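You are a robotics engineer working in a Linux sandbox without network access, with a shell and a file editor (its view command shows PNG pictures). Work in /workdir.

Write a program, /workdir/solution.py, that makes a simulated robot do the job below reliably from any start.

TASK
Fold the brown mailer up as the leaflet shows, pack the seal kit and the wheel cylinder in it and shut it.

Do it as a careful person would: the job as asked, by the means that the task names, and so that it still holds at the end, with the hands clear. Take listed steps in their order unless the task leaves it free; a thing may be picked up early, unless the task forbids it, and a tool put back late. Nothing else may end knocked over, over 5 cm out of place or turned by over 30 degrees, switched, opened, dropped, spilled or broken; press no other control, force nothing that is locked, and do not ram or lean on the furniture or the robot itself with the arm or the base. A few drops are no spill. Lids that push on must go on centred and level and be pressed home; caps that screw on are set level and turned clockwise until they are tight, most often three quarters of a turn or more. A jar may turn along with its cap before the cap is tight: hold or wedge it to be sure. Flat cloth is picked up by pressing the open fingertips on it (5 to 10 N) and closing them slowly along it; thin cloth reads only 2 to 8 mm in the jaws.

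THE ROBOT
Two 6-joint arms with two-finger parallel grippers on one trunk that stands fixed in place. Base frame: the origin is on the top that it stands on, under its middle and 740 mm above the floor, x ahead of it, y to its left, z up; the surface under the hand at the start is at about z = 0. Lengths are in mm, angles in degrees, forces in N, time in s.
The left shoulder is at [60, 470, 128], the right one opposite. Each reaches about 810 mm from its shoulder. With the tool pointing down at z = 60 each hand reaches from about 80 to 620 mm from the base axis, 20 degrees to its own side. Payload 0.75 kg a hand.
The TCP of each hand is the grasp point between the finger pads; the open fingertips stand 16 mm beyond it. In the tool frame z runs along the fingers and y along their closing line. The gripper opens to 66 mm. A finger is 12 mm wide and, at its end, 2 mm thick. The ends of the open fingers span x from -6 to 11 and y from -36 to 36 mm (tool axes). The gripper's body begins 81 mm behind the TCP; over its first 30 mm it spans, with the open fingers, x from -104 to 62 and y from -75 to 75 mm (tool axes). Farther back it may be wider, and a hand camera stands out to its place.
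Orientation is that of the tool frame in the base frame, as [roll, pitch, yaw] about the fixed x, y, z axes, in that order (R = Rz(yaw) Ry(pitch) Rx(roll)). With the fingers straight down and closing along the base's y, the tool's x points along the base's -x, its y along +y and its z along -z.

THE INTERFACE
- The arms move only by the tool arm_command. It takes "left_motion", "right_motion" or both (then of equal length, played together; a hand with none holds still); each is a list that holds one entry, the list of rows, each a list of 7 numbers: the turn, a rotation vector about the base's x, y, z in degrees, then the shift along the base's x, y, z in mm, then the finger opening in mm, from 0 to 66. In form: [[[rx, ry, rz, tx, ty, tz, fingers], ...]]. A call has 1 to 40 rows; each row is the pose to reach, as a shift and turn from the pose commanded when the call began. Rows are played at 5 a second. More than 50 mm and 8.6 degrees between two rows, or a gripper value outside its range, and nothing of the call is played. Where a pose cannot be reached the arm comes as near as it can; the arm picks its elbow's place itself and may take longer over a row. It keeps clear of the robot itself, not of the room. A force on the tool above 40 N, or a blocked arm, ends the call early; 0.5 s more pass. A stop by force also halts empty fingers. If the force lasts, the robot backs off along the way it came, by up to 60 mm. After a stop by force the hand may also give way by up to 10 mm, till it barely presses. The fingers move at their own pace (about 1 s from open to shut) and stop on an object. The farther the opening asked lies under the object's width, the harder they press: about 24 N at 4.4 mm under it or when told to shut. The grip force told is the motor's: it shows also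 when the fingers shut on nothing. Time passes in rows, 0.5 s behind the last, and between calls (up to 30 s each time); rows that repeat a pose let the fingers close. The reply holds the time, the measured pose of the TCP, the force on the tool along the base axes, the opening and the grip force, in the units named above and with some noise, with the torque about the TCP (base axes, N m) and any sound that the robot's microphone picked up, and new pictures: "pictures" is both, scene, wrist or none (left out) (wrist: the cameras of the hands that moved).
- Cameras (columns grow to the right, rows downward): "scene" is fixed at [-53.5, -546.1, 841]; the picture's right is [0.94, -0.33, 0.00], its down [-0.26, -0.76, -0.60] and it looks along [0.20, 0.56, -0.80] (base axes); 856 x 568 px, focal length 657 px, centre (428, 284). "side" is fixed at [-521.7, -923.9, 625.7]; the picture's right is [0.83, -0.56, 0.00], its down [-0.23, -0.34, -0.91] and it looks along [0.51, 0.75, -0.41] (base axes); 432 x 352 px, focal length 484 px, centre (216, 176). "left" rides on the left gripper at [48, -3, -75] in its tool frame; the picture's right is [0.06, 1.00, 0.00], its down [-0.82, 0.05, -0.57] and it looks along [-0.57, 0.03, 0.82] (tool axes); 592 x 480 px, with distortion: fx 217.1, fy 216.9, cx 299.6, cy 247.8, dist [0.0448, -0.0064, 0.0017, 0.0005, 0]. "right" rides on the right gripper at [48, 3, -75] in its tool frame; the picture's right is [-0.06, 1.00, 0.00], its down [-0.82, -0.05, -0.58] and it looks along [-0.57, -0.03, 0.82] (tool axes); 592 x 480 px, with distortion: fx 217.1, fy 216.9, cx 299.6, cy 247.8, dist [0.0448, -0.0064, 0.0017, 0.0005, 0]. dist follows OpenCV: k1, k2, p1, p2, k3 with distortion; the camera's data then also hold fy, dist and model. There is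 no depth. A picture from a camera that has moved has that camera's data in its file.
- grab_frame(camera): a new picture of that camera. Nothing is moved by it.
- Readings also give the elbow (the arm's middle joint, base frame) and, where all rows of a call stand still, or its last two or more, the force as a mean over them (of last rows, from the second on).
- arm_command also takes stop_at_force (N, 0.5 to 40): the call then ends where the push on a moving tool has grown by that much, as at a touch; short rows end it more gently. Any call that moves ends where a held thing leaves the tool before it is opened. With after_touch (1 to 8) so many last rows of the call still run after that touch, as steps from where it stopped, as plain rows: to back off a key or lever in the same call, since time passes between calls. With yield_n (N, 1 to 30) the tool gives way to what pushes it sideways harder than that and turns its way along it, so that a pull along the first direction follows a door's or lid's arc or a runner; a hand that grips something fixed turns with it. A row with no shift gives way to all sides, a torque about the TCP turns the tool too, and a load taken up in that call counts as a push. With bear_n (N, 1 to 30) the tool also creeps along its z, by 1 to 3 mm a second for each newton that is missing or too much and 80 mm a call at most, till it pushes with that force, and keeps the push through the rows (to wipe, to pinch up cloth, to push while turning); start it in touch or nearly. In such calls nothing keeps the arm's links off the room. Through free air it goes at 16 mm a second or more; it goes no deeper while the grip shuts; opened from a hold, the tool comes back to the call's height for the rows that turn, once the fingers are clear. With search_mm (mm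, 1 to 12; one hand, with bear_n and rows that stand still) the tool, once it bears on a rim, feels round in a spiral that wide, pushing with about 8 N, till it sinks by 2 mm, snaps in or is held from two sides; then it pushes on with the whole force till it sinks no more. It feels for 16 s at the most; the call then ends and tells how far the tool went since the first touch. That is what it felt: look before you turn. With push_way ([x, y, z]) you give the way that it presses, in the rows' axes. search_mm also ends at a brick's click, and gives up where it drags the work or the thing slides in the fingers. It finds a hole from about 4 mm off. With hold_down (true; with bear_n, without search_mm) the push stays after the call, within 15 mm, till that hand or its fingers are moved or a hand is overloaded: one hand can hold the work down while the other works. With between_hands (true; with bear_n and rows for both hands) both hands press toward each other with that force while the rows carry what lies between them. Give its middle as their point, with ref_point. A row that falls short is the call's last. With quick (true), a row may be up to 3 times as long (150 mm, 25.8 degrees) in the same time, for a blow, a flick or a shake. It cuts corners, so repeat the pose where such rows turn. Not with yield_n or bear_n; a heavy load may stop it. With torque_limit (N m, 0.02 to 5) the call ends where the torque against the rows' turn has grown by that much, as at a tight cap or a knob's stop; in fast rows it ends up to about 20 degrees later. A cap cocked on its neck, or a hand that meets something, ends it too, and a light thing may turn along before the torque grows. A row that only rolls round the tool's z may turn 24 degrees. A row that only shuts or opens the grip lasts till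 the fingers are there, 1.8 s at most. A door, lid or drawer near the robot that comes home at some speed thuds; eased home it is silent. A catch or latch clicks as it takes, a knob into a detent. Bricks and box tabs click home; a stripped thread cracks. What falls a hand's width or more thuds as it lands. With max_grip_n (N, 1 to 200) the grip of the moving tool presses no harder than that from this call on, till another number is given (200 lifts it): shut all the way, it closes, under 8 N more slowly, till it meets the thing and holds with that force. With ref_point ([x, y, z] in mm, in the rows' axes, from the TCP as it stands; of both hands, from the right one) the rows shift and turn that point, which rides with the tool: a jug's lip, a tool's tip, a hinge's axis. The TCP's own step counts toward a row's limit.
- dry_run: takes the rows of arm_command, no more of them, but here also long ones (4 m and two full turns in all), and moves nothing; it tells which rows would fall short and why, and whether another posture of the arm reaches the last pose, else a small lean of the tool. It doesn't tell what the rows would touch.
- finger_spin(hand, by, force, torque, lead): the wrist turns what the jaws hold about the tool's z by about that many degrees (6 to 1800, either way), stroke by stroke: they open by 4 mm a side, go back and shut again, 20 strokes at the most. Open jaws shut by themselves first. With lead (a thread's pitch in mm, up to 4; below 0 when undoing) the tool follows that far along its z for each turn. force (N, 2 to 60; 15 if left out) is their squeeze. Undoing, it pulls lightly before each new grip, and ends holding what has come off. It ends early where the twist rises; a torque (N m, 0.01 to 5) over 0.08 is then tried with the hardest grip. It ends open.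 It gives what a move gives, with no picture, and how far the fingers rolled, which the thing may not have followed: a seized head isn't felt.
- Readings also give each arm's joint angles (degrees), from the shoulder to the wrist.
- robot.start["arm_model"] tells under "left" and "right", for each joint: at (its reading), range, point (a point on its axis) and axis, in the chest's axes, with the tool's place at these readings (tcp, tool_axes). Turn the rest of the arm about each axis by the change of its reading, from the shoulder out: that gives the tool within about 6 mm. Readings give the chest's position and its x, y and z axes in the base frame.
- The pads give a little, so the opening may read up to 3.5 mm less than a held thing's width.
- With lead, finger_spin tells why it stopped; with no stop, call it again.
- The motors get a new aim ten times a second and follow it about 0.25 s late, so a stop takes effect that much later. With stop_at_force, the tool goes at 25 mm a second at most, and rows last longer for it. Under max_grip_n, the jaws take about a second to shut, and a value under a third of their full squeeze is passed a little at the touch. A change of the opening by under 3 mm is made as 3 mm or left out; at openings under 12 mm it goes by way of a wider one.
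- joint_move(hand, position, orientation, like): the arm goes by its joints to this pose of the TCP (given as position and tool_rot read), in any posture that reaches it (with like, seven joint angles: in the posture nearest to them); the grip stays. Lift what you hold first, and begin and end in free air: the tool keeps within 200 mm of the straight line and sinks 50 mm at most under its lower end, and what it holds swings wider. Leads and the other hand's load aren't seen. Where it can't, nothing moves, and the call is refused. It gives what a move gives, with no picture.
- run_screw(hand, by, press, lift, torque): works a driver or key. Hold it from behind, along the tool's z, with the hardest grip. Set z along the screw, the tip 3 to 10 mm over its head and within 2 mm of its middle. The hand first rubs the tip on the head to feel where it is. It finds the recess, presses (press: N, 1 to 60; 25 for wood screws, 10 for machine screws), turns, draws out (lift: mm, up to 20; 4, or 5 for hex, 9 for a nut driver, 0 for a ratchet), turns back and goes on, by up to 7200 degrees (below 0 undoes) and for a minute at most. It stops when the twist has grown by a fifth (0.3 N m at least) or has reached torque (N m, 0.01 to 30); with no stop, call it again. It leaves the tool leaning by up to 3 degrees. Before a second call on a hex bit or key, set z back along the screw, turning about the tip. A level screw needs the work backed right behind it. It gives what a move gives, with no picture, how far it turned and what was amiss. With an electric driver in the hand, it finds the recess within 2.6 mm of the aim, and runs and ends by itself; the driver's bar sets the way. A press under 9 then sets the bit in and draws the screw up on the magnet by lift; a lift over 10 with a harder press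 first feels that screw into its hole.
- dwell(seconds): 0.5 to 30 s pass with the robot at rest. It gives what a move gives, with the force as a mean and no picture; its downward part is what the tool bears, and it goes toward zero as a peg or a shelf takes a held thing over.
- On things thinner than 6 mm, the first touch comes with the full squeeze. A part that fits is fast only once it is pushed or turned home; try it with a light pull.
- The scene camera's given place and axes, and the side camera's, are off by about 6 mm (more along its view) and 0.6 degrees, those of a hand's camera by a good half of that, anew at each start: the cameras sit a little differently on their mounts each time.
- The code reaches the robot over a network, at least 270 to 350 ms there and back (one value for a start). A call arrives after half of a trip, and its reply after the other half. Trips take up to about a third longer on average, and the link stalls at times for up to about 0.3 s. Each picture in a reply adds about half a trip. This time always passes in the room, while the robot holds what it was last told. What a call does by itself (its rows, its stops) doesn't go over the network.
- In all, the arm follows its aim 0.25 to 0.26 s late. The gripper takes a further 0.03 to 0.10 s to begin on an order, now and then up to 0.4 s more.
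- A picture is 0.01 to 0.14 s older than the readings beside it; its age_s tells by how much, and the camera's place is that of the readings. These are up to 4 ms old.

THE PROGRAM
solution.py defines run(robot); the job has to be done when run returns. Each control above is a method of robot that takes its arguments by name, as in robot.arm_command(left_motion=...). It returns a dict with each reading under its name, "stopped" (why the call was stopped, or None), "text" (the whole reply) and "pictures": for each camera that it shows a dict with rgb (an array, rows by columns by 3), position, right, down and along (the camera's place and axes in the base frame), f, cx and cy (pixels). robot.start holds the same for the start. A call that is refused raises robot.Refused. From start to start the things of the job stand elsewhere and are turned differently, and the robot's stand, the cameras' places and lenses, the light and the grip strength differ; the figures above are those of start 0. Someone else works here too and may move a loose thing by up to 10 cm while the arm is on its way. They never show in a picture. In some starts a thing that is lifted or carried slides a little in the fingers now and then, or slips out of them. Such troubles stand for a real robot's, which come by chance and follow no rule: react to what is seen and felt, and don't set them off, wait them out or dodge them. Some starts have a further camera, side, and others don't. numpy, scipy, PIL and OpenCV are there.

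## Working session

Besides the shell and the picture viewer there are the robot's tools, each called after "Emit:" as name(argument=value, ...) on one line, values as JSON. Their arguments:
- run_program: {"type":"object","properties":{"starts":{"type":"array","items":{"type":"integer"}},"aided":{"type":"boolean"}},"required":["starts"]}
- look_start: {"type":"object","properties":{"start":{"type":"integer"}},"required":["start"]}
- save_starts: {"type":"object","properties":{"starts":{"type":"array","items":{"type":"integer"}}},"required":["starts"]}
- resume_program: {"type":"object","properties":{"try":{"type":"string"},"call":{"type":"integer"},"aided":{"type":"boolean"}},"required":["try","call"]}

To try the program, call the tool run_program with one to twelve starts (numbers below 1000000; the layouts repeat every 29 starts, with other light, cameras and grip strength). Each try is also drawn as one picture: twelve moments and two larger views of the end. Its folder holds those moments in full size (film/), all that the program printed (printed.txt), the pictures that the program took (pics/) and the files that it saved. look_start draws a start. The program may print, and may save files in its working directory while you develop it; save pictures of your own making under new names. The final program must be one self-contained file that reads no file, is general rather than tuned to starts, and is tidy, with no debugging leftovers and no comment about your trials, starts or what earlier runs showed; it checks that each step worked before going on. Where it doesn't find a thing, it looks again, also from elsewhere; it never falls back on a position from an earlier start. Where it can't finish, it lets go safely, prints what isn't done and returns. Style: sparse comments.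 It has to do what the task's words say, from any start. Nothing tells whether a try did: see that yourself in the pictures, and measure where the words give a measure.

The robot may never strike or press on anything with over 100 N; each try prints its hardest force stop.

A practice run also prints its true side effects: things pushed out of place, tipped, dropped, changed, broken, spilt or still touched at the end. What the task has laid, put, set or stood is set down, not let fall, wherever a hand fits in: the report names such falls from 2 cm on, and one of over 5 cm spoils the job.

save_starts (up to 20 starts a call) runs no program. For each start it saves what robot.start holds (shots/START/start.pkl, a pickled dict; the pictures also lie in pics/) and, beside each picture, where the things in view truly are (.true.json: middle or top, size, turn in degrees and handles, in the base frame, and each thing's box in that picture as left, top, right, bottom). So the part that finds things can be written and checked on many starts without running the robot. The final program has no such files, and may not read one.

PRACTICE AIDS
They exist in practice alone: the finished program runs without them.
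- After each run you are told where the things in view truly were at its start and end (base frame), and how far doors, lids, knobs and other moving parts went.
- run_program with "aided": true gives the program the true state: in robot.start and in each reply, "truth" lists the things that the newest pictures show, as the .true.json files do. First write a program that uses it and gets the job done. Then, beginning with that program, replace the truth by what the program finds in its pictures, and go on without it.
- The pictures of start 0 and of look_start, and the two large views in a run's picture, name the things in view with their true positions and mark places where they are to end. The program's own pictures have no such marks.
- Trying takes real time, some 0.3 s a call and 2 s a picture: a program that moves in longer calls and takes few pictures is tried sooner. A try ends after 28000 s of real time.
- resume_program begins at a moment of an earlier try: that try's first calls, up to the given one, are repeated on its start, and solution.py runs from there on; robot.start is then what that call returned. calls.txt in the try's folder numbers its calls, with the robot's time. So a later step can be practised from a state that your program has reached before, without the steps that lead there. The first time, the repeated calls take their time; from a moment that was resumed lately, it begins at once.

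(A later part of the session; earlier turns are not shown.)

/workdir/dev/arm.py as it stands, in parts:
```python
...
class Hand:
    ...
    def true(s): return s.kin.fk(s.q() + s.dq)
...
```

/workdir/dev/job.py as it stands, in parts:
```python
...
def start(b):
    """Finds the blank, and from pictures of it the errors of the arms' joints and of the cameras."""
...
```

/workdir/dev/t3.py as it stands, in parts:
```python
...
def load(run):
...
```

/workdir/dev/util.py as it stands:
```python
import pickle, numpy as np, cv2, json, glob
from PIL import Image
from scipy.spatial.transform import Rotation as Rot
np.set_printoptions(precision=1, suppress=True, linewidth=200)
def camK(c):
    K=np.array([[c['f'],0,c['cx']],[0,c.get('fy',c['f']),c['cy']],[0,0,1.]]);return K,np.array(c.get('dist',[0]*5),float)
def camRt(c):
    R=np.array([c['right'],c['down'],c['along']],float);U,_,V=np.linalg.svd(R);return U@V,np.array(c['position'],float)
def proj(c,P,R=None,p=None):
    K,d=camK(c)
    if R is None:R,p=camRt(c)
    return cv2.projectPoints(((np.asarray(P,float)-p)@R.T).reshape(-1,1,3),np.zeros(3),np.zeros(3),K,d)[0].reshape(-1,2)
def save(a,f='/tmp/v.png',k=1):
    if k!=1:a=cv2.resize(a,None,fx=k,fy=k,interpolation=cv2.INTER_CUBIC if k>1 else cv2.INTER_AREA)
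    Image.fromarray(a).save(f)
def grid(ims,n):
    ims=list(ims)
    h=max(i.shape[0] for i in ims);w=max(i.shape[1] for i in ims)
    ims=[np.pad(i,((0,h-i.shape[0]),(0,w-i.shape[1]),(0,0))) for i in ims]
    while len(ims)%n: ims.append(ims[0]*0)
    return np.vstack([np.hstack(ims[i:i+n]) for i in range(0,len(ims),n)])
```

```bash
cd /workdir; cat dev/job.py | sed -n 201,400p; cat dev/x1.py dev/x2.py dev/t3.py dev/vt.py
```

```text
    def n(s, name): return name if name in PANELS else name + s.end
    def all(s, angles): return {s.n(k): a for k, a in angles.items()}
    def at(s, u, v, z): return s.m.at(u, v * s.k, z)
    def way(s, u, v, z): return s.m.way(u, v * s.k, z)
    def aim(s, heading, tilt, roll): return s.m.aim(heading * s.k, tilt, roll * s.k)
    def on(s, name, u, v, z=1.5, **angles): return s.m.on(s.n(name), u, v * s.k, z, **s.all(angles))
    def face(s, name, u, v, R, **kw): return face(s.m, s.n(name), u, v * s.k, R, **kw)
    def angle(s, name): return s.m.angle[s.n(name)]
def finger(R, way, width):
    """The tip of the finger that lies toward a way."""
    return TIP + A(0, width / 2, 0) * np.sign(R[:, 1] @ way)
def hold_in(b, s, v=5, force=22):
    """Straddles the front wall and presses on the floor with the inner finger."""
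    Q = s.aim(-108, 30, 198) if s.k > 0 else s.aim(-136, 12, 198); p = s.at(-22 if s.k > 0 else -28, v, 3); off = finger(Q, s.way(1, 0, 0), 66)
    travel(b, s.hold, (p + s.way(-55, 40, 100), Q), (p + 80 * UP, Q), grip=66, off=off); hold(b, {s.hold: (p, Q)}, force)
def hold_left(b):
    let_go(b, [b.R], 70); travel(b, b.R, (A(270, -110, 150), aim(90, 30, 0))); hold_in(b, Side(b, 'R'), force=8); peek(b, 'held'); drag(b, 236, 162, 0, [b.L])
    b.go({b.L: [(None,)]}, hold=7, bear_n=20, **DOWNWARD); peek(b, 'held'); show(b, 'held', b.L)
def sweep(b, s, name, e, stance, more=()):
    """Sweeps an ear round from the side with the inner face of one finger, low down, so that its wall does not lean."""
    h = s.work
    def at(a, r, z, w):
        Q = stance(a); side = finger(Q, s.way(e, 0, 0), w) - TIP
        return s.at(e * (51.5 - r * np.sin(np.radians(a))), -88 - r * np.cos(np.radians(a)), z) - Q @ side, Q, w
    p, Q, _ = at(-68, 45, 17, 60); travel(b, h, (p + s.way(-15 * e, -70, 50), Q), (p + s.way(0, -40, 8), Q), grip=60); b.go({h: [(p,)]}, speed=12); peek(b, 'ready', use=False)
    way = [at(*k) for k in ((-50, 26, 17, 60), (-20, 24, 17, 60), (5, 26, 17, 44), (25, 30, 19, 28), (42, 33, 21, 28), (58, 34, 23, 28), (74, 34, 25, 28), (90, 34, 27, 28), *more)]
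    follow(b, h, way, tries=1, most=10); peek(b, 'ear', use=False, **{s.n(name): 145 if more else 90})
    b.go({h: way[:6:-1] + ([(s.at(-22, -102, 30),), (s.at(-25, -130, 90),)] if more else [(s.at(15 * e, -125, 27),), (s.at(10 * e, -170, 70),)])}, speed=20); peek(b, 'free', **{s.n(name): 78 if more else 48})
def ear(b, s, name, e, R0, R1, to=168):
    m, h = b.box, s.work; wall = 'back' if e > 0 else 'front'; lean = 80 if s.k > 0 else 90; m.angle[wall] = lean
    height = lambda a: 31 if e > 0 else np.interp(a, (70, 120), (15, 33))
    at = lambda a: s.face(name, (51.5 + height(a)) * e, -121, blend(s, -35, 145, R0, R1), top=57 - height(a))(a); a0 = s.angle(name) - 15; p, Q = at(a0)
    travel(b, h, (p + s.way(-15, -60, 25), Q), (p + s.way(-10, -28, 0), Q)); b.go({h: [(p,)]}, speed=15); peek(b, 'ready', use=False)
    follow(b, h, arc(at, a0, to, 16), tries=1, most=10); peek(b, 'over', use=False, **{s.n(name): to - 5})
    b.go({h: [(p, Q) for p, Q in arc(at, to, 60, 14)] + [(s.at(20 * e - 10, -150, 50),)]}); peek(b, 'free', **{s.n(name): 87, wall: lean})
def ear_b1(b, s): sweep(b, s, 'bear', 1, lambda a: s.aim(85, 53, 0))
def ear_b2(b, s): ear(b, s, 'bear', 1, *(((34, 43, 150), (38, 42, 150)) if s.k > 0 else ((26, 35, 147), (26, 35, 147))))
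def ear_f(b, s): sweep(b, s, 'fear', -1, blend(s, 90, 150, (78, 50, -8), (91, 48, -8)), [(102, 34, 29, 0), (116, 35, 31, 0), (128, 35, 33, 0), (140, 36, 33, 0), (152, 36, 33, 0), (162, 36, 33, 0)])
def upright(b):
    s = Side(b, 'R'); m, h = b.box, s.work; Q = s.aim(88, 30, 0); at = s.face('front', -102, -58, Q); p = at(m.angle['front'] - 12)[0]
    travel(b, h, (p + s.way(-10, -70, 45), Q), (p + s.way(-10, -30, 0), Q)); follow(b, h, [(p, Q), at(85), at(96)], tries=1, most=8); peek(b, 'nudge', use=False, front=95)
    b.go({h: [(at(80)[0],), (p + s.way(-10, 0, 0),), (p + s.way(-10, -90, 60),)]}, speed=12); peek(b, 'free', front=89)
    Q = s.aim(75, 45, -30); k = m.angle; top = lambda a, bend: s.on('tuck', 245, -52, -8, back=a, lid=k['lid'] + bend, tuck=k['tuck'] + bend / 2); p = top(k['back'] - 5, 0)
    travel(b, h, (s.at(-20, -170, 190), Q), (p + s.way(10, -70, 10), Q)); b.go({h: [(p + s.way(10, 0, 0),), (top(91, 5),)]}, speed=10); peek(b, 'nudge', use=False, back=89)
    b.go({h: [(p,), (p + s.way(0, -70, 10),)]}, speed=12); peek(b, 'free', back=88)
def wing_back(b):
    """Bends the lid and its wing back, out of the side wall's way."""
    s = Side(b, 'R'); m, h = b.box, s.work; Q = s.aim(38, 42, 150); k = dict(m.angle); mix = lambda name, to, t: k[s.n(name)] + (to - k[s.n(name)]) * t
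    at = lambda t: (s.on('wing', 188, -100, 7, back=mix('back', 76, t), lid=mix('lid', -36, t), wing=mix('wing', -30, t)), Q)
    travel(b, h, (at(-.25)[0] + s.way(0, -10, 0), Q)); b.go({h: [at(t) for t in np.linspace(0, 1, 5)]}, speed=15); peek(b, 'bent', use=False, back=76, lid=-36, wingR=-30)
    b.go({h: [at(t) for t in (.75, .5, .25, 0)] + [(s.at(0, -170, 140),)]}, speed=15); peek(b, 'free', back=79, lid=-14, wingR=-10)
def rehold(b, s):
    h = s.hold; Q = h.aimed()[1]; b.go({h: [(h.tip() + 25 * UP,)]}, speed=15); b.resync(h); hold(b, {h: (s.at(-22, 40 if s.k > 0 else 15, 3), Q)}, 18); peek(b, 'held')
def side_in(b, s): scoop(b, s.work, s.n('inner'), (-6, -223 * s.k), 90 * s.k, -90 * s.k)
curl = lambda a: dict(outer=a, top=6 + a * .06, inner=10 + a * .2)
def side_up(b, s):
    h = s.work; Q = h.aimed()[1]; off = pad(Q, 66); at = lambda a: (s.on('inner', -6, -200, 0, **curl(a)), Q)
    b.go({h: arc(at, 2, 74, 8)}, off=off, speed=15); peek(b, 'up', use=False, **s.all(curl(74)))
    b.go({h: arc(at, 74, 25, 8) + [(at(25)[0] + s.way(0, -45, 0),)]}, off=off, speed=20); peek(b, 'free', **s.all(curl(36)))
def side_over(b, s):
    m, h = b.box, s.work; Q = lambda t: rotv(m.way(0, -15, 0)) @ s.aim(90, t, 90); lead = lambda w: finger(Q(0), s.way(0, 1, 0), w)
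    e = s.on('inner', -10, -223, 0); top = lambda a: s.on('inner', -10, -223, 0, **curl(a)) + s.way(0, -6, -13)
    travel(b, h, (e + s.way(0, -60, 60), s.aim(90, 12, 0)), (e + s.way(0, -40, 0), Q(8)), (e + s.way(0, -25, -13), Q(8)), grip=66, off=lead(66)); h.learn()
    b.go({h: [(top(a),) for a in np.linspace(s.angle('outer'), 75, 4)]}, off=lead(66), speed=15); peek(b, 'push', **s.all(curl(75)))
    lag = np.zeros(3)
    def tell():
        F, t = m.frames()[s.n('inner')]; log('    on inner', (h.tip(lead(h.width())) - t) @ F, 'tip', m.local(h.tip()), 'w', h.width(), 'F', (h.get('force') @ Rz(m.yaw)).round(), h.get('gripper_force'))
    for outer, g, tilt, w in ((84, 50, 10, 66), (86, 75, 12, 66), (88, 100, 12, 64), (90, 120, 12, 56), (90, 135, 10, 48), (90, 148, 8, 39), (90, 158, 6, 31)):
        k = dict(outer=outer, top=g * .47, inner=g * .53); p = s.on('inner', -10, -213, 0, **k) - Q(tilt) @ (lead(w) - TIP)
        for _ in range(2):
            if not b.go({h: [(p + lag, Q(tilt), w)]}, speed=10)['stopped']: break
        lag += .7 * (p - h.tip()); peek(b, 'roll%d' % g, (h.name,), **s.all(dict(k, fear=90, bear=90))); tell()
    p = h.tip() * UP + s.at(-10, -85, 0)
    b.go({h: [(p + lag * A(1, 1, 0) + 1.5 * UP, Q(4), 0)]}, hold=8); peek(b, 'pinch', (h.name,), **s.all(dict(top=76, inner=103))); tell()
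def seat(b, s):
    """Slides down the shut wall with a light grip, which drags its tab into the slot."""
    h = s.work; h.rebase()
    for grip, force in ((10, 22), (12, 26)):
        b.go({h: [(None,)]}, hold=4, max_grip_n=grip); r = b.go({h: [(None,)]}, hold=8, bear_n=force, **DOWNWARD); peek(b, 'bear', (h.name,), **s.all(dict(top=90, inner=90))); show(b, 'bear', h)
        if 'click' in r.get('text', 'click'): break
    p = h.aimed()[0]; b.go({h: [(p + 15 * UP,), (None, None, 34)]}, speed=8, hold=3); b.go({h: [(p + 95 * UP,)]}, speed=15, hold=0, max_grip_n=200); b.resync(h); peek(b, 'off')
def cross(b):
    L, R = b.L, b.R; travel(b, R, (A(270, -150, 160), aim(90, 30, 0)))
    L.rebase(); b.go({L: [(None,)]}, hold=5, bear_n=8, **DOWNWARD); drag(b, 264, 54, 0, [L]); let_go(b, [L], 110)
def flip_left(b): b.bad = 0; raise_edge(b, b.L, 'innerL', A(-10, 160), -90, 63, -90)
def hold_right(b):
    travel(b, b.L, (b.box.at(-20, 230, 150), b.box.aim(-90, 30, 0))); hold_in(b, Side(b, 'L'), v=47, force=20); peek(b, 'held')
def sided(f, end):
    g = lambda b: f(b, Side(b, end)); g.__name__ = f.__name__ + end; return g
def steer(b, h, way, tag=None, speed=10):
    """Goes through poses one at a time, leading by what the arm lags. The robot ends a call where the card slips from the jaws; it is then repeated."""
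    lag = np.zeros(3)
    for k, (p, *rest) in enumerate(way):
        for _ in range(2):
            if not b.go({h: [(p + lag, *rest)]}, speed=speed)['stopped']: break
        lag += .7 * (p - h.tip())
        if tag: peek(b, tag[k][0], (h.name,), **tag[k][1])
    return lag
def wing(b, s):
    m, h = b.box, s.work; lid = m.angle['lid']; Q = lambda heading: s.aim(heading, np.interp(heading, (60, 103), (36, 56)), 0)
    def at(a, give, heading):
        m.angle['lid'] = lid + give; return s.face("wing", 160, -115, Q(heading))(a)
    p, R = at(s.angle('wing') - 16, 0, 90); travel(b, h, (p + s.way(0, -70, 40), R)); b.go({h: [(p,)]}, speed=15); h.learn(); peek(b, 'ready', use=False)
    stages = ((15, 7, 88), (30, 12, 76), (45, 15, 62), (60, 14, 55), (75, 12, 60), (90, 8, 80)); way = [at(*k) for k in stages]
    steer(b, h, way, [('w%d' % k[0], dict(use=False, **s.all(dict(wing=k[0], lid=lid + k[1])))) for k in stages]); m.angle['lid'] = lid = max(lid, 0); R = Q(103)
    at = lambda a, w: (s.on('wing', 168, -117, -2, wing=a) - R @ (finger(R, s.way(-1, 0, 0), w) - TIP), R, w)
    stages = ((90, 64), (104, 54), (120, 45), (138, 36), (154, 27)); way = [at(*k) for k in stages]
    lag = steer(b, h, [(s.on('wing', 168, -117, -2, wing=90) - Q(85) @ (finger(R, s.way(-1, 0, 0), 64) - TIP), Q(85), 64)] + way, [('w%d' % a, dict(use=False, **s.all(dict(wing=a, lid=lid)))) for a, w in ((90, 0),) + stages])
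    b.go({h: [(s.on('lid', 168, -42, 3) + lag, R, 0)]}, hold=7); peek(b, 'pinch', (h.name,), use=False, **s.all(dict(wing=175)))
    b.go({h: way[::-1] + [(way[0][0] + s.way(0, -50, 30),)]}, speed=14); peek(b, 'free', **s.all(dict(wing=97)))
def leave(b):
    L, R, m = b.L, b.R, b.box; travel(b, L, (m.at(-40, 230, 190), m.aim(-90, 20, 0))); let_go(b, [R], 120)
def item(b, name):
    if not MOCK: peek(b, 'goods')
    t = TRUTH.get(name) or {t['name']: t for t in b.r.start['truth']}[name]; yaw = t['yaw']
    return A(*t['centre'][:2], 0) + Rz(yaw) @ A(0, 6.5 * (name != 'seal kit'), 0), yaw
def put(b, name, along, z, width, v, turn, lean=0):
    """Carries a thing into the tray. It is held along from its middle, with the fingertips z above the board."""
    m, h = b.box, b.R; p, yaw = item(b, name); yaw += turn; hand = rotv([lean, 0, 0]) @ aim(0, 13 + along / 3, 180); Q = Rz(yaw) @ hand; p = p + Rz(yaw) @ A(along, 0, 12 + z)
    travel(b, h, (p + 110 * UP, Q), grip=66); b.go({h: [(p + 40 * UP,)]}, speed=20); b.settle({h: (p + 35 * UP, Q)}); peek(b, 'above', ('right',), use=False)
    b.go({h: [(p,)]}, speed=10); b.settle({h: (p, Q)}, n=1); b.go({h: [(None, None, 0)]}, hold=7); low = h.tip()[2]; show(b, 'grip', h)
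    b.go({h: [(p + 120 * UP,)]}, speed=15); peek(b, 'lifted', ('right',), use=False); Q = Rz(m.yaw) @ hand; p = m.at(2 + along, v, low - 9)
    travel(b, h, (p + m.way(0, -60, 100), Q), (p + 90 * UP, Q)); b.settle({h: (p + 80 * UP, Q)}); peek(b, 'over'); b.go({h: [(p + 10 * UP,)]}, speed=12); b.settle({h: (p + 6 * UP, Q)}, n=2)
    b.go({h: [(p,)]}, speed=4); show(b, 'down', h); peek(b, 'down', use=False); b.go({h: [(None, None, width + 12)]}, hold=4); b.go({h: [(p + 85 * UP,)]}, speed=15); peek(b, 'put')
    log('  ', name, TRUTH.get(name) and (m.local(A(*TRUTH[name]['centre'])), TRUTH[name]['yaw'], TRUTH[name]['tilt']))
def solvable(b, name, along):
    """Of the two ways to take a thing, the one that leaves the wrist the most room."""
    p, yaw = item(b, name); q = [b.R.kin.solve(p + 40 * UP, aim(yaw + t, 11, 180)) for t in (0, 180)]
    return 180 * int(np.argmin([999 if k is None else abs(k[5]) for k in q]))
def pack(b):
    travel(b, b.R, (A(300, -130, 190), aim(70, 0, 0)))
    turn = solvable(b, 'wheel cylinder', 15); 
    put(b, 'seal kit', 4, 4, 46, -19, solvable(b, 'seal kit', 0)); put(b, 'wheel cylinder', 15, 7, 26, 30 if turn else 38, turn, 12)
    travel(b, b.R, (b.box.at(-50, -60, 130), b.R.aimed()[1]), (b.box.at(-60, -200, 150), b.box.aim(90, 30, 0)))
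def grip_wall(b, s):
    """Takes the side wall in the jaws and bears down on it."""
    m, h = b.box, s.work; Q = rotv(m.way(0, -33, 0)) @ s.aim(90, 0, 90); p = s.at(-8, -83.5, 44); up = -Q[:, 2]
    travel(b, h, (p + 110 * up + s.way(-10, -60, 0), Q), (p + 70 * up, Q), grip=40); b.settle({h: (p + 45 * up, Q)}, n=2); b.go({h: [(p,)]}, speed=12); peek(b, 'astride', use=False); b.go({h: [(None, None, 0)]}, hold=6); b.go({h: [(None,)]}, hold=6, bear_n=12, **DOWNWARD)
    show(b, 'wall', h); peek(b, 'wall')
def loose(b, s):
    h = s.work; p, Q = h.true(); b.go({h: [(None, None, 36)]}, hold=3); b.go({h: [(h.tip() - 90 * Q[:, 2],)]}, speed=15, hold=0); b.resync(h); travel(b, h, (s.at(-50, -270, 150), s.aim(90, 30, 0)), grip=36)
def astride(m, tilt): return rotv(m.way(0, tilt, 0)) @ m.aim(-90, np.interp(tilt, (-25, 0), (16, 32)), 0)
def tuck_down(b):
    """Folds the tuck flap by pressing down on its edge with the flat of a finger, which leaves the lid standing."""
    m, h = b.box, b.L; Q = m.aim(-22, 63, ROLL); k = m.angle; under = TIP + A(0, 2 + .44 * 22, 0) * -np.sign(Q[2, 1]) - A(0, 0, 22)
    at = lambda lid, a: (m.on('tuck', 274, 10, 0, lid=lid, tuck=a) - Q @ (under - TIP), Q); p = at(k['lid'], k['tuck'])[0]
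    travel(b, h, (p + m.way(-70, 110, 10), Q), (p + m.way(-40, 20, 18), Q)); b.go({h: [(p + 14 * UP,)]}); b.settle({h: (p + 10 * UP, Q)}, n=1); peek(b, 'ready', use=False)
    stages = ((k['lid'], k['tuck']), (k['lid'], 28), (0, 45), (0, 62), (0, 80)); way = [at(*k) for k in stages]
    more = ((0, 98), (0, 115), (0, 135)); way += [(m.on('tuck', 252, 0, -2, lid=lid, tuck=a), Q) for lid, a in more]
    steer(b, h, way, [('d%d' % k[1], dict(use=False, lid=k[0], tuck=k[1])) for k in stages + more])
    b.go({h: way[:2:-1] + [(way[3][0] + m.way(-30, 60, 25),)]}, speed=14); peek(b, 'free', lid=0, tuck=72)
ROLL = -90
def tuck(b):
    m, h = b.box, b.L; Q = lambda t: astride(m, t); lead = lambda t, w: Q(t) @ (finger(Q(t), m.way(-1, 0, 0), w) - TIP)
    at = lambda lid, a, r, t, w, off=1.5: (m.on('tuck', 216 + r, 10, -off, lid=lid, tuck=a) - lead(t, w), Q(t), w); k = m.angle
    p = at(k['lid'], k['tuck'], 36, 0, 66, 18)[0]; travel(b, h, (p + m.way(-15, 140, 10), Q(0)), (p + m.way(0, 80, 10), Q(0)), grip=66); b.go({h: [(p,)]}); h.learn(); peek(b, 'ready', use=False)
    stages = ((k['lid'] + 4, 82, 36, 4, 66), (6, 100, 32, 10, 60), (6, 120, 29, 16, 46))
    steer(b, h, [at(*k) for k in stages], [('t%d' % k[1], dict(use=False, lid=k[0], tuck=k[1])) for k in stages])
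def corner(m, lid, a, tilt, r=29):
    """The jaws astride the crease between lid and tuck flap, the front finger r from it on the flap."""
    Q = astride(m, tilt); y = Q[:, 1] * np.sign(Q[:, 1] @ m.way(1, 0, 0)); p = m.on('tuck', 216 + r, 10, 0, lid=lid, tuck=a); F, t = m.frames(lid=lid)['lid']
    w = (t - p) @ F[:, 2] / (y @ F[:, 2]); return p + y * w / 2, Q, w
def close(b):
    m, h = b.box, b.L; stages = ((6, 122, 20), (18, 122, 10), (30, 122, -2), (42, 122, -13), (52, 122, -22), (60, 122, -26), (67, 122, -28))
    steer(b, h, [corner(m, *k) for k in stages], [('c%d' % k[0], dict(use=False, lid=k[0], tuck=k[1])) for k in stages])
    Q = lambda t: astride(m, t); at = lambda a, t, w: (m.on('lid', 190, 10, -1, lid=a) - Q(t) @ (finger(Q(t), m.way(1, 0, 0), w) - TIP), Q(t), w)
    stages = ((67, -12, 48), (68, 2, 66), (75, 8, 66), (82, 10, 66), (88, 10, 66), (92, 10, 66), (95, 10, 66))
    steer(b, h, [at(*k) for k in stages], [('p%d' % k[0], dict(use=False, lid=min(k[0], 90), tuck=100)) for k in stages]); show(b, 'shut', h)
    b.go({h: [(h.tip() + 80 * UP,)]}, speed=10); peek(b, 'end'); b.call('dwell', seconds=8); peek(b, 'end')
R_, L_ = (lambda *fs: [sided(f, 'R') for f in fs]), (lambda *fs: [sided(f, 'L') for f in fs])
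TODO = [start, turn1, flips, back_in, back_up, back_over, turn2, front_in, front_up, front_over, hold_left, wing_back, *R_(ear_b1, ear_b2, ear_f), upright, *R_(rehold, side_in, side_up, side_over, seat),
        cross, flip_left, hold_right, *L_(ear_b1, ear_b2, ear_f, side_in, side_up, side_over, seat), leave, pack,
        *L_(grip_wall), *R_(wing), *L_(loose), *R_(grip_wall), *L_(wing), *R_(loose), tuck_down, tuck, close]
def run(robot): steps(robot, [(f.__name__, f) for f in TODO[:STOP]])
STOP = 3
def exp(b):
    m, L, R = b.box, b.L, b.R; sg = 1
    for name, QL, QR, f, alone in (('base', aim(-10, 0, 0), aim(108, 30, 0), 8, 0), ('f14', aim(-10, 0, 0), aim(108, 30, 0), 14, 0), ('vert', aim(-10, 0, 0), aim(108, 0, 0), 8, 0), ('vert4', aim(-10, 0, 0), aim(108, 0, 0), 4, 0),
                          ('roll90', aim(-10, 0, 0), aim(108, 20, -90), 8, 0), ('roll180', aim(-10, 0, 0), aim(-72, -20, 0), 8, 0), ('alone', aim(-10, 0, 0), aim(108, 30, 0), 14, 1), ('alonev', aim(-10, 0, 0), aim(108, 0, 0), 12, 1)):
        sg = 1 if m.yaw < m.y0 + 12 else -1
        c = m.at(20, -135, 3); goals = {L: (m.at(80, 70, 3), QL), R: (c, QR)}
        try:
            b.go({h: h.swing(p + 70 * UP, Q, 0, TIP) for h, (p, Q) in goals.items()}); hold(b, goals, 4)
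            s0 = {h: m.local(h.tip()) for h in goals}; y0 = m.yaw; piv = L.tip() if alone else m.at(50, -30, 3)
            b.go({h: [(piv + Rz(sg * a) @ (h.aimed()[0] - piv),) for a in np.linspace(3, 24 if not alone else 18, 8)] for h in ([R] if alone else goals)}, bear_n=f, **DOWNWARD); F = [h.get('force').round() for h in goals]
            peek(b, 'moved', ('scene',)); log('RESULT', name, sg, 'turn', m.yaw - y0, 'slid', *(m.local(h.tip()) - s0[h] for h in goals), 'F', *F)
            let_go(b, goals, 50)
        except (Failed, ValueError) as e: log('RESULT', name, repr(e)); let_go(b, goals, 50)
        peek(b, 'free')
def note(b): b.box.y0 = b.box.yaw
def run(robot): steps(robot, [(f.__name__, f) for f in (start, note, exp)])
ALL = ('scene',)
exec(open('/workdir/dev/vt.py').read());from scipy.optimize import least_squares
np.set_printoptions(precision=2)
def load(run):
    s=int(run.split('start')[1])%29;st=pickle.load(open(f'shots/{s}/start.pkl','rb'));T={t['name']:t for f in glob.glob(f'shots/{s}/pics/*.true.json') for t in json.load(open(f))['things']}['brown mailer'];T=A(*T['centre'][:2],T['yaw']+90)
    b=Bot(Rb(st));rigs=newrigs();D=[];flat=Guess(np.zeros(17),1e-3);qp={}
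    for f in sorted(glob.glob(f'runs/{run}/*tour*.pkl')):
        r,b.last=pickle.load(open(f,'rb'));h=f[:-4].split('_')[-1]
        if h=='scene': continue
        v=mkview(b,h,r['pictures'][h],rigs,(30,10));ok=find_flat(v,T,(40,12));v.rig=Guess(np.zeros(12),1e-3);v.place=Guess(T,1e-3)
        for tol in(30,8,3,1): solve([v],flat,tol)
        refine([v],flat,(3,3));C,cols=solve([v],flat,.9);C=C[np.ix_(cols[v.own],cols[v.own])]
        p,R,J,pt=v.hand.kin.fk(v.q,True);ax=J[3:].T;c=p-R[:,2]*110+R[:,0]*-10;ms=[(1.,c,6),(.8,(pt[2]+pt[4])/2,3),(.8,(pt[1]+pt[2])/2,2)]
        g=np.array([sum(w*np.cross(c-pt[j],A(0,0,-1))@ax[j] for w,c,n in ms if j<n) for j in range(6)])/300
        D.append(dict(h=h,v=v,R=v.R,p=v.p,W=np.linalg.cholesky(np.linalg.inv(C+np.diag(np.repeat((.2,.06),3)**2))).T,g=g,dir=np.sign(v.q-qp.get(h,v.hand.kin.q0))));qp[h]=v.q
    return T,D
for run in sys.argv[1:]:
    T,D=load(run)
    for model in('dq','g','dir','base','links','sg'):
        def f(x,full=False):
            r=[];E=[];Y=x[3:].reshape(2,-1)
            for d in D:
                y=Y[int(d['h']=='right')];v=d['v'];e=y[12:];k=v.hand.kin
                dq=y[:6]+e[:6]*{'g':d['g'],'dir':d['dir']*.3,'sg':np.tanh(d['g']*30)*.3}.get(model,0)
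                p,R,J,pt=k.fk(v.q+dq,True)
                if model=='links': p=p+(pt[2]-pt[1])*e[0]*.005+(pt[4]-pt[2])*e[1]*.005+R@e[2:5]
                if model=='base': Q=rotv(e[3:6]*.4);p=Q@(p-pt[0])+pt[0]+e[:3]*3;R=Q@R
                Rc,pc=R@rotv(y[9:12])@v.mount[0],p+R@(v.mount[1]+y[6:9]);c=A(*T[:2],0);Rw,pw=Rz(x[2])@d['R'],Rz(x[2])@(d['p']-c)+c+A(*x[:2],0);tip=p+R@TIP
                e=np.r_[pw+Rw@Rc.T@(tip-pc)-tip,logr(Rw@Rc.T)];r.append(d['W']@e);E.append(e)
            return np.array(E) if full else np.r_[np.concatenate(r),(Y/np.r_[[3]*9,[.4]*3,[1]*6]).ravel(),x[:3]/20]
        s=least_squares(f,np.zeros(39));E=f(s.x,True);Y=s.x[3:].reshape(2,-1);print(run,model,'cost %.0f'%s.cost,'rms',np.sqrt((E**2).mean(0)),'blank',s.x[:3],Y[0,12:],Y[1,12:])
"""vision test helpers"""
import sys,os,time; sys.path.insert(0,'/workdir/dev')
import util; from util import pickle,glob,json
for f in('geo','box','arm','see'): exec(compile(open(f'/workdir/dev/{f}.py').read(),f,'exec'))
np.set_printoptions(precision=1,suppress=True,linewidth=200)
class Rb:
    def __init__(s,start): s.start=start
def mkview(b,name,c,rigs,slack):
    h={'left':b.L,'right':b.R}.get(name)
    for k in (b.L,b.R): k.dq=rigs[k.name].x[:6]
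    return View(c,rigs[name],h,POLE+[x for k in(b.L,b.R) for x in bulk(k,k is h)],slack)
def newrigs(): return dict(left=Guess(np.zeros(12),[3]*9+[.4]*3),right=Guess(np.zeros(12),[3]*9+[.4]*3),scene=Guess(np.zeros(12),[1e-3]*6+[8]*3+[.6]*3))
def draw(v,bends,W=440,card=False,text=''):
    F=layout(v.place.x,bends.x);im=v.rgb.copy()
    if card: im=np.uint8(np.nan_to_num(v.img[...,2:])*255).repeat(3,2)
    im[v.mask>0]=im[v.mask>0]*.6+(0,0,70);M=np.array([[W/592,0,0],[0,W/592,0]])
    if not v.hand:
        c=F[1][0]+(0,0,40)+F[0][0][:,0]*40;q=v.pixel(c);s=W/2/(260*v.K[0,0]/np.linalg.norm(c-v.p));M=np.array([[s,0,W/2-q[0]*s],[0,s,W*.405-q[1]*s]])
    im=cv2.warpAffine(im,M,(W,int(W*.81)),flags=cv2.INTER_AREA);f=getattr(v,'found',None)
    if f:
        P=np.einsum('nij,nj->ni',F[0][f['k']],f['at'])+F[1][f['k']]
        for q,w,m,c in zip(v.pixel(P),f['w'],f.get('miss',f['w']*0),f['clear']): cv2.circle(im,tuple(np.int32((M@A(*q,1))*16)),20,(0,230,0) if w>.25 and abs(m)<1.6 else (255,0,0) if c else (0,200,255),-1,cv2.LINE_AA,4)
    cv2.putText(im,text,(3,14),0,.5,(255,255,0),1);return im
```

```bash
cd /workdir; cat mock.py dev/chk.py rs.py l.sh a.sh v.py; ls runs | tail -12
```

```text
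#!/usr/bin/env python3
"""mock.py START [draw az el tag...]: run solution.py on ideal kinematics; reports reach and clearances per call"""
import sys,os,pickle,json,glob,numpy as np
sys.path.insert(0,'/workdir/dev');import util
s=int(sys.argv[1]);os.makedirs('/tmp/mock',exist_ok=True);os.chdir('/tmp/mock');ARG=sys.argv[2:]
exec(compile(open('/workdir/solution.py').read(),'solution.py','exec'));exec(open('/workdir/dev/chk.py').read())
st=pickle.load(open(f'/workdir/shots/{s}/start.pkl','rb'))
TT=[{t['name']:t for f in glob.glob(f'/workdir/shots/{k}/pics/*.true.json') for t in json.load(open(f))['things']} for k in range(29)];T=TT[s]
ROOM=[(c,I3) for t in ([T] if os.environ.get('OWN') else TT[:22]+TT[23:]) for c in([leaflet(t['box leaflet'])] if 'box leaflet' in t else [])+goods(t)]
IMS=[]
class M:
    class Refused(Exception):pass
    def __init__(s):
        s.start=dict(st,truth=list(T.values()));s.s={k:v for k,v in s.start.items() if k not in('pictures','text')};s.worst={};s.first=True
        s.k={h:Kin(st['arm_model'][h],A(0,0,128)) for h in('left','right')};s.q={h:s.k[h].q0 for h in s.k};s.hist={h:[] for h in s.k};s.w={h:66 for h in s.k}
    def place(s,old):
        s.first=False
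        for h in s.k: s.k[h]=Kin(old['arm_model'][h],A(0,0,128));s.q[h]=s.k[h].ik(*old[h]['cmd'],old[h]['aim'])[0];s.w[h]=old[h]['grip'];s.qa=None
        s.s=s.bot.last=old['last']
    def parts(s):
        return {h:hand_parts(s.k[h],s.q[h]-H.lead(s.q[h])+H.dq,s.w[h]) for h,H in(('left',s.bot.L),('right',s.bot.R))}
    def note(s,k,d):
        if d[0]<s.worst.get(k,(99,))[0]: s.worst[k]=d
    def check(s,moved):
        P=s.parts();s.note('hh',near(P['left'],P['right']))
        import inspect
        if any(f.function=='travel' for f in inspect.stack(0)):
            for h in moved: s.note(h[0]+'way',near(P[h],box_parts(s.bot.box)))
        for h in moved:
            X=[x for x in P[h] if x[0].name!='tip'];s.note(h[0]+'wp',(abs(s.q[h][4])-10,'',''));s.note(h[0]+'fix',near(P[h],[(c,I3) for c in FIX+ARMBASE]));s.note(h[0]+'low',lowest([x for x in X if x[0].name!='finger']));s.note(h[0]+'room',near(X[2:],ROOM,25))
    def expect(s,b,tag,e):
        m=b.box
        if s.first: t=T['brown mailer'];m.p,m.yaw=A(*t['centre'][:2],0),t['yaw']+90;s.first=False
        if 'pose' in e: x,y,m.yaw=e.pop('pose');m.p=A(x,y,0)
        m.angle.update(e);P=s.parts();B=box_parts(m)
        for h in P: s.note(h[0]+'box',near([x for x in P[h] if x[0].name!='tip'],[x for x in B if x[0].name!='base']))
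        print(tag,*([s.q[h][3:].round() for h in s.q] if os.environ.get('Q') else []),' '.join('%s:%.0f(%s/%s)'%(k,*d) for k,d in s.worst.items() if d[0]<(25 if k=='hh' or 'fix' in k else 1 if d[1]=='finger' else 12)));s.worst={}
        if ARG and any(a in tag for a in ARG[3:]):
            for az in ARG[1].split(','):
                im=draw([((235,190,130),B),((120,150,255),P['left']),((120,230,140),P['right']),((200,200,200),[(c,I3) for c in FIX])],m.yaw+float(az),float(ARG[2]),m.at(20,0,80),520);cv2.putText(im,tag,(3,14),0,.5,(255,0,0));IMS.append(im)
    def arm_command(s,**a):
        hs=[h for h in s.k if h+'_motion' in a];P0={h:s.k[h].fk(s.q[h]) for h in hs};PP=dict(P0)
        for i in range(len(a[hs[0]+'_motion'][0])):
            big=0
            for h in hs:
                r=a[h+'_motion'][0][i];p,R=P0[h][0]+r[3:6],rotv(r[:3])@P0[h][1];pp,RR=PP[h];PP[h]=p,R;big+=np.linalg.norm(p-pp)+np.linalg.norm(logr(R@RR.T))
                assert np.linalg.norm(p-pp)<50 and np.linalg.norm(logr(R@RR.T))<8.6,('row too long',h,p-pp,logr(R@RR.T))
                s.q[h],e=s.k[h].ik(p,R,s.q[h]);s.hist[h].append(s.q[h]);s.w[h]=59 if r[6]==45 else r[6]
            if big>3: s.check(hs)
        s.s=dict(s.s,stopped=None)
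        for h in hs:
            q=np.zeros(7);q[JOINTS]=qa=s.q[h]-getattr(s.bot,h[0].upper()).lead(s.q[h]);p,R=s.k[h].fk(qa)
            s.s.update({h+'_position':p,h+'_tool_rot':Rot.from_matrix(R).as_euler('xyz',degrees=True),h+'_joint angles':q,h+'_gripper_width':s.w[h]})
        return s.s
    def dwell(s,**a): return s.s
    def joint_move(s,hand,position,orientation):
        s.q[hand]=s.k[hand].ik(A(*position),rpy(orientation),s.q[hand])[0];return s.arm_command(**{hand+"_motion":[[[0,0,0,0,0,0,s.w[hand]]]]})
    def grab_frame(s,camera): return dict(truth=s.start['truth'],pictures={})
m=M()
try: run(m);print('mock ok')
except Exception as e:
    import traceback;tb=traceback.extract_tb(e.__traceback__);L=open('/workdir/solution.py').read().split('\n');print('FAIL',repr(e),[(t.name,t.lineno,L[t.lineno-1].strip()[:90] if 'solution' in t.filename else '') for t in tb[3:6]])
for h,v in m.hist.items():
    if len(v)>1:print(h,np.min(v,0).round(),np.max(v,0).round(),'maxstep',np.abs(np.diff(v,axis=0)).max(0).round())
if IMS: util.save(util.grid(IMS,min(4,len(IMS))))
"""clearance model (dev only)"""
from scipy.spatial import ConvexHull
import itertools
def boxv(x,y,z): return np.array(list(itertools.product(x,y,z)),float)
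class Cvx:
    def __init__(s,name,V,step=7):
        s.name,s.V=name,np.array(V,float);H=ConvexHull(s.V);s.tri=H.simplices;s.triN=H.equations[:,:3]
        s.eq=np.unique(H.equations.round(4),axis=0);E={tuple(sorted(e)) for t in H.simplices for e in itertools.combinations(t,2)}
        s.P=np.vstack([np.linspace(s.V[a],s.V[b],2+int(np.linalg.norm(s.V[a]-s.V[b])/step)) for a,b in E]);s.c=s.V.mean(0);s.r=np.linalg.norm(s.V-s.c,axis=1).max()
def dist(a,Ta,b,Tb,far=40):
    R=Tb[0].T@Ta[0];t=Tb[0].T@(Ta[1]-Tb[1])
    if np.linalg.norm(R@a.c+t-b.c)-a.r-b.r>far: return far
    return min(((a.P@R.T+t)@b.eq[:,:3].T+b.eq[:,3]).max(1).min(),(((b.P-t)@R)@a.eq[:,:3].T+a.eq[:,3]).max(1).min(),far)
def fing(sg,lo): 
    L=[((-3,7),(0,2),16),((-9,12),(1.2,9),0)] if lo else [((-9,12),(1.2,9),0),((-22,22),(3.6,27),-36),((-28,28),(5,32),-53),((-28,28),(5,32),-75)]
    return Cvx('tip' if lo else 'finger',np.vstack([boxv(x,[sg*k for k in y],[z]) for x,y,z in L]),4)
FING={(sg,lo):fing(sg,lo) for sg in(1,-1) for lo in(0,1)}
BODY=[Cvx('rail',boxv((-33,25),(-75,75),(-105,-75))),Cvx('cam',boxv((25,62),(-9,9),(-95,-72))),Cvx('block',boxv((-115,-55),(-22,22),(-148,-92))),
      Cvx('bracket',boxv((-60,-30),(-20,20),(-150,-115))),Cvx('body',boxv((-33,33),(-33,33),(-225,-105)))]
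FORE=Cvx('forearm',boxv((-28,28),(-28,28),(0,300)),15)
ring=lambda r,c:[(c[0]+r*np.cos(a),c[1]+r*np.sin(a),c[2]) for a in np.arange(8)*np.pi/4]
FIX=[Cvx('polefoot',ring(50,(0,0,4))+ring(45,(0,0,60))+ring(30,(-5,0,100))),Cvx('pole',ring(22,(-5,0,90))+ring(22,(-100,0,650)),15)]
ARMBASE=[Cvx('armbase',ring(105,(60,y,4))+ring(65,(60,y,90))) for y in(470,-470)]
PAN={k:Cvx(k,[(u,v,z) for u,v in p[3] for z in(0,3)],5) for k,p in PANELS.items()}
I3=(np.eye(3),np.zeros(3))
def hand_parts(kin,q,w):
    p,R,_,pt=kin.fk(q,True)
    out=[(c,(R,p+R[:,1]*k[0]*w/2)) for k,c in FING.items()]+[(c,(R,p)) for c in BODY]
    return out+[(FORE,(frame(pt[2]-pt[4],[0,0,1]),pt[4]))]
def box_parts(m): return [(PAN[k],T) for k,T in m.frames().items()]
def near(X,Y,far=40): return min(((dist(a,Ta,b,Tb,far),a.name,b.name) for a,Ta in X for b,Tb in Y),default=(far,'',''))
def lowest(X): return min(((c.V@T[0].T+T[1])[:,2].min(),c.name,'table') for c,T in X)
def leaflet(t):
    R=Rz(t['yaw']+90);return Cvx('leaflet',[R@A(u,v,z)+A(*t['centre'][:2],0) for v in(-210,210) for u,z in((-96,0),(96,0),(50,265),(60,265))],15)
def goods(T):
    a,b=A(*T['seal kit']['centre']),A(*T['wheel cylinder']['centre']);d=a-b;R=Rz(np.degrees(np.arctan2(d[1],d[0])));c=A(*(a+b)[:2]/2,0)
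    return [Cvx('board',boxv((-95,95),(-80,80),(0,12))@R.T+c,15),Cvx('goods',boxv((-72,72),(-44,44),(12,39))@R.T+c,15)]
def draw(parts,az,el,ctr,size=380,W=380):
    f=Rz(az)@A(np.cos(np.radians(el)),0,-np.sin(np.radians(el)));r=Rz(az)@A(0,-1,0);d=np.cross(f,r)
    im=np.full((W*4//5,W,3),255,np.uint8);zb=np.full(im.shape[:2],1e9,np.float32);Y,X=np.mgrid[:im.shape[0],:W]
    for col,L in parts:
        for c,T in L:
            V=(c.V@T[0].T+T[1]-ctr)@np.c_[r,d,f];V[:,:2]=V[:,:2]*W/size+(W/2,W*.4)
            for t,n in zip(c.tri,c.triN@T[0].T):
                if n@f>-1e-3: continue
                m=np.zeros(im.shape[:2],np.uint8);cv2.fillConvexPoly(m,np.int32(V[t,:2]*8),1,shift=3)
                k=np.linalg.lstsq(np.c_[V[t,:2],np.ones(3)],V[t,2],rcond=None)[0];z=np.clip(k[0]*X+k[1]*Y+k[2],V[t,2].min(),V[t,2].max())
                m=(m>0)&(z<zb);zb[m]=z[m];im[m]=np.array(col)*(.6+.4*abs(n@unit([.35,.55,.75])))
    return im
#!/usr/bin/env python3
"""rs.py RUNNO STEP: arm a resume from the state saved after STEP (no args: disarm)"""
import sys,os,glob,pickle,shutil
if len(sys.argv)<2:
    if os.path.exists('/workdir/resume.pkl'): os.remove('/workdir/resume.pkl')
else:
    d=glob.glob('/workdir/runs/%03d*'%int(sys.argv[1]))[0];shutil.copy(f'{d}/state_{sys.argv[2]}.pkl','/workdir/resume.pkl')
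    print('try',os.path.basename(d),'call',pickle.load(open('/workdir/resume.pkl','rb'))['n'])
#!/bin/bash
cat $(ls -td /workdir/runs/*/ | head -1)log.txt
#!/bin/bash
# short form of the newest log: events, and the angles that changed
./l.sh | grep -E " t [0-9]|==|>>|FAIL|${1:-zzzz}" | python3 -c "
import sys,re
A={};P=None
for l in sys.stdin:
    l=l.rstrip();k=re.match(r'(\d+ \S+) t [\d.]+ (\(.*?\)|None) ?(.*)',l)
    if not k: print(l.replace('; the commanded pose is now the measured one','').replace('(the readings are from after the stop)','')[:150]);continue
    n=dict(x.split('=') for x in k[3].split());p=re.findall(r'-?\d+(?=\.0)|\d+(?=\)$)',k[2]);p=','.join(p[:2]+p[3:])
    print(k[1],'('+p+')' if p!=P else '',' '.join(a+'='+v for a,v in n.items() if abs(int(v)-A.get(a,0))>1));P=p
    A.update({a:int(v) for a,v in n.items() if abs(int(v)-A.get(a,0))>1})
"
#!/usr/bin/env python3
"""v.py [run] pattern... : montage of saved pkl pictures of a run (default newest)"""
import sys,os; sys.path.insert(0,'/workdir/dev')
from util import *
a=sys.argv[1:]
runs=sorted(glob.glob('/workdir/runs/*'),key=os.path.getmtime)
run=runs[-1]
if a and a[0].startswith('@'): run=sorted(glob.glob('/workdir/runs/'+a.pop(0)[1:]+'*'))[0]
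W=420;n=3
while a and a[0][:2] in('w=','n='):
    k=a.pop(0)
    if k[0]=='w':W=int(k[2:])
    else:n=int(k[2:])
fs=[f for p in a for f in sorted(glob.glob(f'{run}/[0-9]*{p}*.pkl'))]
ims=[]
for f in fs:
    r,last=pickle.load(open(f,'rb'))
    for k,c in r['pictures'].items():
        im=c['rgb']
        if k in('scene','side'):
            m=[t for t in r.get('truth') or [] if t['name']=='brown mailer']
            ctr=np.array(m[0]['centre'] if m else [200,100,0.])+[20,0,50]
            q=proj(c,[ctr])[0];s=230*c['f']/np.linalg.norm(ctr-c['position'])
            M=np.array([[W/2/s,0,W/2-q[0]*W/2/s],[0,W/2/s,W*.405-q[1]*W/2/s]])
            im=cv2.warpAffine(im,M,(W,int(W*.81)),flags=cv2.INTER_CUBIC)
        else: im=cv2.resize(im[::-1,::-1],(W,int(W*.81)),interpolation=cv2.INTER_AREA)
        im=np.ascontiguousarray(im);cv2.putText(im,os.path.basename(f)[:-4],(3,14),0,.5,(255,0,0),1);ims.append(im)
save(grid(ims,min(n,len(ims))))
070_start0
071_start0
072_start0
073_start0
074_start0
075_start0
076_start10
076_start14
076_start21
076_start6
077_start10
077_start29
```

```bash
cd /workdir; cat > /tmp/q.py <<'E'
import pickle,glob,json,numpy as np
for s in range(0,29,2):
    st=pickle.load(open(f'shots/{s}/start.pkl','rb'));T={t['name']:t for f in glob.glob(f'shots/{s}/pics/*.true.json') for t in json.load(open(f))['things']}
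    m=T['brown mailer'];print(s,st['chest position'],np.round(np.array(st['chest axes'])[2],3),m['centre'],m['tilt'],T['seal kit']['centre'][2],st['arm_model']['left']['point'][0],st['arm_model']['right']['point'][0],list(st['pictures']))
E
python3 /tmp/q.py; python3 dev/t3.py 077_start10 077_start29 076_start6 076_start14 076_start21 2>&1 | grep -E " (dq|base|g) "
```

```text
0 [-0.0, -0.2, 128.0] [0. 0. 1.] [159.0, 145.0, 2.0] 0 20.0 [60.0, 470.0, -48.0] [60.0, -470.0, -48.0] ['scene', 'right', 'left', 'side']
2 [0.1, 0.1, 128.1] [0. 0. 1.] [77.0, 198.0, 2.0] 0 20.0 [60.0, 470.0, -48.0] [60.0, -470.0, -48.0] ['scene', 'right', 'left', 'side']
4 [-0.1, -0.0, 127.9] [0. 0. 1.] [79.0, 165.0, 2.0] 0 20.0 [60.0, 470.0, -48.0] [60.0, -470.0, -48.0] ['scene', 'right', 'left', 'side']
6 [0.3, 0.0, 128.0] [0. 0. 1.] [47.0, 202.0, 2.0] 0 20.0 [60.0, 470.0, -48.0] [60.0, -470.0, -48.0] ['scene', 'right', 'left', 'side']
8 [-0.1, -0.0, 127.9] [0. 0. 1.] [110.0, 201.0, 2.0] 0 20.0 [60.0, 470.0, -48.0] [60.0, -470.0, -48.0] ['scene', 'right', 'left', 'side']
10 [0.0, 0.1, 128.1] [0. 0. 1.] [161.0, 155.0, 2.0] 0 20.0 [60.0, 470.0, -48.0] [60.0, -470.0, -48.0] ['scene', 'right', 'left', 'side']
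12 [-0.0, 0.2, 128.0] [0. 0. 1.] [88.0, 191.0, 2.0] 0 20.0 [60.0, 470.0, -48.0] [60.0, -470.0, -48.0] ['scene', 'right', 'left', 'side']
14 [0.3, -0.1, 128.1] [0. 0. 1.] [87.0, 186.0, 2.0] 0 20.0 [60.0, 470.0, -48.0] [60.0, -470.0, -48.0] ['scene', 'right', 'left', 'side']
16 [-0.1, 0.1, 127.9] [0. 0. 1.] [91.0, 209.0, 2.0] 0 20.0 [60.0, 470.0, -48.0] [60.0, -470.0, -48.0] ['scene', 'right', 'left', 'side']
18 [-0.1, 0.0, 128.1] [0. 0. 1.] [162.0, 111.0, 2.0] 0 20.0 [60.0, 470.0, -48.0] [60.0, -470.0, -48.0] ['scene', 'right', 'left', 'side']
20 [-0.1, 0.1, 127.8] [0. 0. 1.] [141.0, 150.0, 2.0] 0 20.0 [60.0, 470.0, -48.0] [60.0, -470.0, -48.0] ['scene', 'right', 'left', 'side']
22 [-0.0, 0.0, 127.9] [0. 0. 1.] [73.0, 192.0, 2.0] 0 20.0 [60.0, 470.0, -48.0] [60.0, -470.0, -48.0] ['scene', 'right', 'left', 'side']
24 [0.1, -0.1, 128.1] [0. 0. 1.] [145.0, 153.0, 2.0] 0 20.0 [60.0, 470.0, -48.0] [60.0, -470.0, -48.0] ['scene', 'right', 'left', 'side']
26 [-0.1, 0.0, 127.8] [0. 0. 1.] [103.0, 206.0, 2.0] 0 20.0 [60.0, 470.0, -48.0] [60.0, -470.0, -48.0] ['scene', 'right', 'left', 'side']
28 [-0.0, -0.2, 128.0] [0. 0. 1.] [108.0, 179.0, 2.0] 0 20.0 [60.0, 470.0, -48.0] [60.0, -470.0, -48.0] ['scene', 'right', 'left', 'side']
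077_start10 dq cost 260 rms [1.79 1.6  1.13 0.36 0.51 0.22] blank [-5.35  1.37  0.19] [-0.  0.  0. -0.  0.  0.] [0. 0. 0. 0. 0. 0.]
077_start10 g cost 164 rms [1.37 1.48 0.86 0.41 0.35 0.16] blank [-4.24  0.34  0.22] [-0.   -0.49  0.11 -1.71  0.4  -0.75] [-0.   -0.14 -0.05 -0.08  0.67  0.14]
077_start10 base cost 19 rms [0.32 0.31 0.31 0.07 0.06 0.05] blank [-4.33  0.41  0.08] [ 0.04 -0.9  -0.    0.15 -2.33 -0.03] [-0.01  0.89 -0.19 -0.56 -1.56  0.05]
077_start29 dq cost 41 rms [0.7  0.4  0.43 0.09 0.19 0.07] blank [ 1.49  1.68 -0.57] [ 0.  0. -0.  0.  0. -0.] [0. 0. 0. 0. 0. 0.]
077_start29 g cost 32 rms [0.57 0.39 0.31 0.09 0.18 0.06] blank [ 1.73  1.62 -0.56] [-0.   -0.06  0.07 -0.11  0.48 -0.16] [ 0.   -0.04  0.11  0.02  0.35  0.2 ]
077_start29 base cost 10 rms [0.25 0.34 0.26 0.07 0.09 0.03] blank [ 1.67  1.26 -0.6 ] [-0.04 -0.33 -0.38 -0.04 -0.78 -0.05] [ 0.03  0.32 -0.29  0.01 -0.77 -0.02]
```

```bash
cd /workdir; cat runs/*/log.txt | grep '>>' | sed 's/^[0-9]* >> //; s/[-0-9.]\+/N/g' | cut -c1-260 | sort | uniq -c | sort -rn | head -30; ls runs/074_start0 | head -20; cat runs/074_start0/calls.txt | tail -3; python3 -V
```

```text
     23 stopped in row N (left hand): the force on the tool passed its limit at N N (the readings are from after the stop); the commanded pose is now the measured one
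     21 left joints allow a turn about the tool's z of: [N, N]
     19 left_still pressing with: N
     13 stopped in row N (right hand): the force on the tool passed its limit at N N (the readings are from after the stop); the commanded pose is now the measured one
     11 stopped in row N (right hand): the held thing left the tool; the commanded pose is now the measured one
      4 heard: click
      4   >> stops so far: N, the hardest at N N
      2 right_mean force: [N, N, N]
      2 left_mean force: [N, N, N]
      1 the left upper arm leant on something, up to N N
      1 stopped in row N (left hand): the held thing left the tool; the commanded pose is now the measured one
      1 right hand out of reach, approached as far as the arm can: row N (row N: the arm would meet the robot's body; short by N mm and N degrees)
      1   >> stopped in row N (right hand): the force on the tool passed its limit at N N (the readings are from after the stop); the commanded pose is now the measured one
490_ready_scene.pkl
492_w15_right.pkl
494_w30_right.pkl
496_w45_right.pkl
498_w60_right.pkl
500_w75_right.pkl
502_w90_right.pkl
504_w90_right.pkl
506_w90_right.pkl
508_w104_right.pkl
510_w120_right.pkl
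512_w138_right.pkl
514_w154_right.pkl
516_pinch_right.pkl
518_free_scene.pkl
528_astride_scene.pkl
531_wall_scene.pkl
534_ready_scene.pkl
536_w15_left.pkl
538_w30_left.pkl
629 1010.7 s grab_frame
630 1019.7 s dwell
631 1020.0 s grab_frame
Python 3.13.15
```

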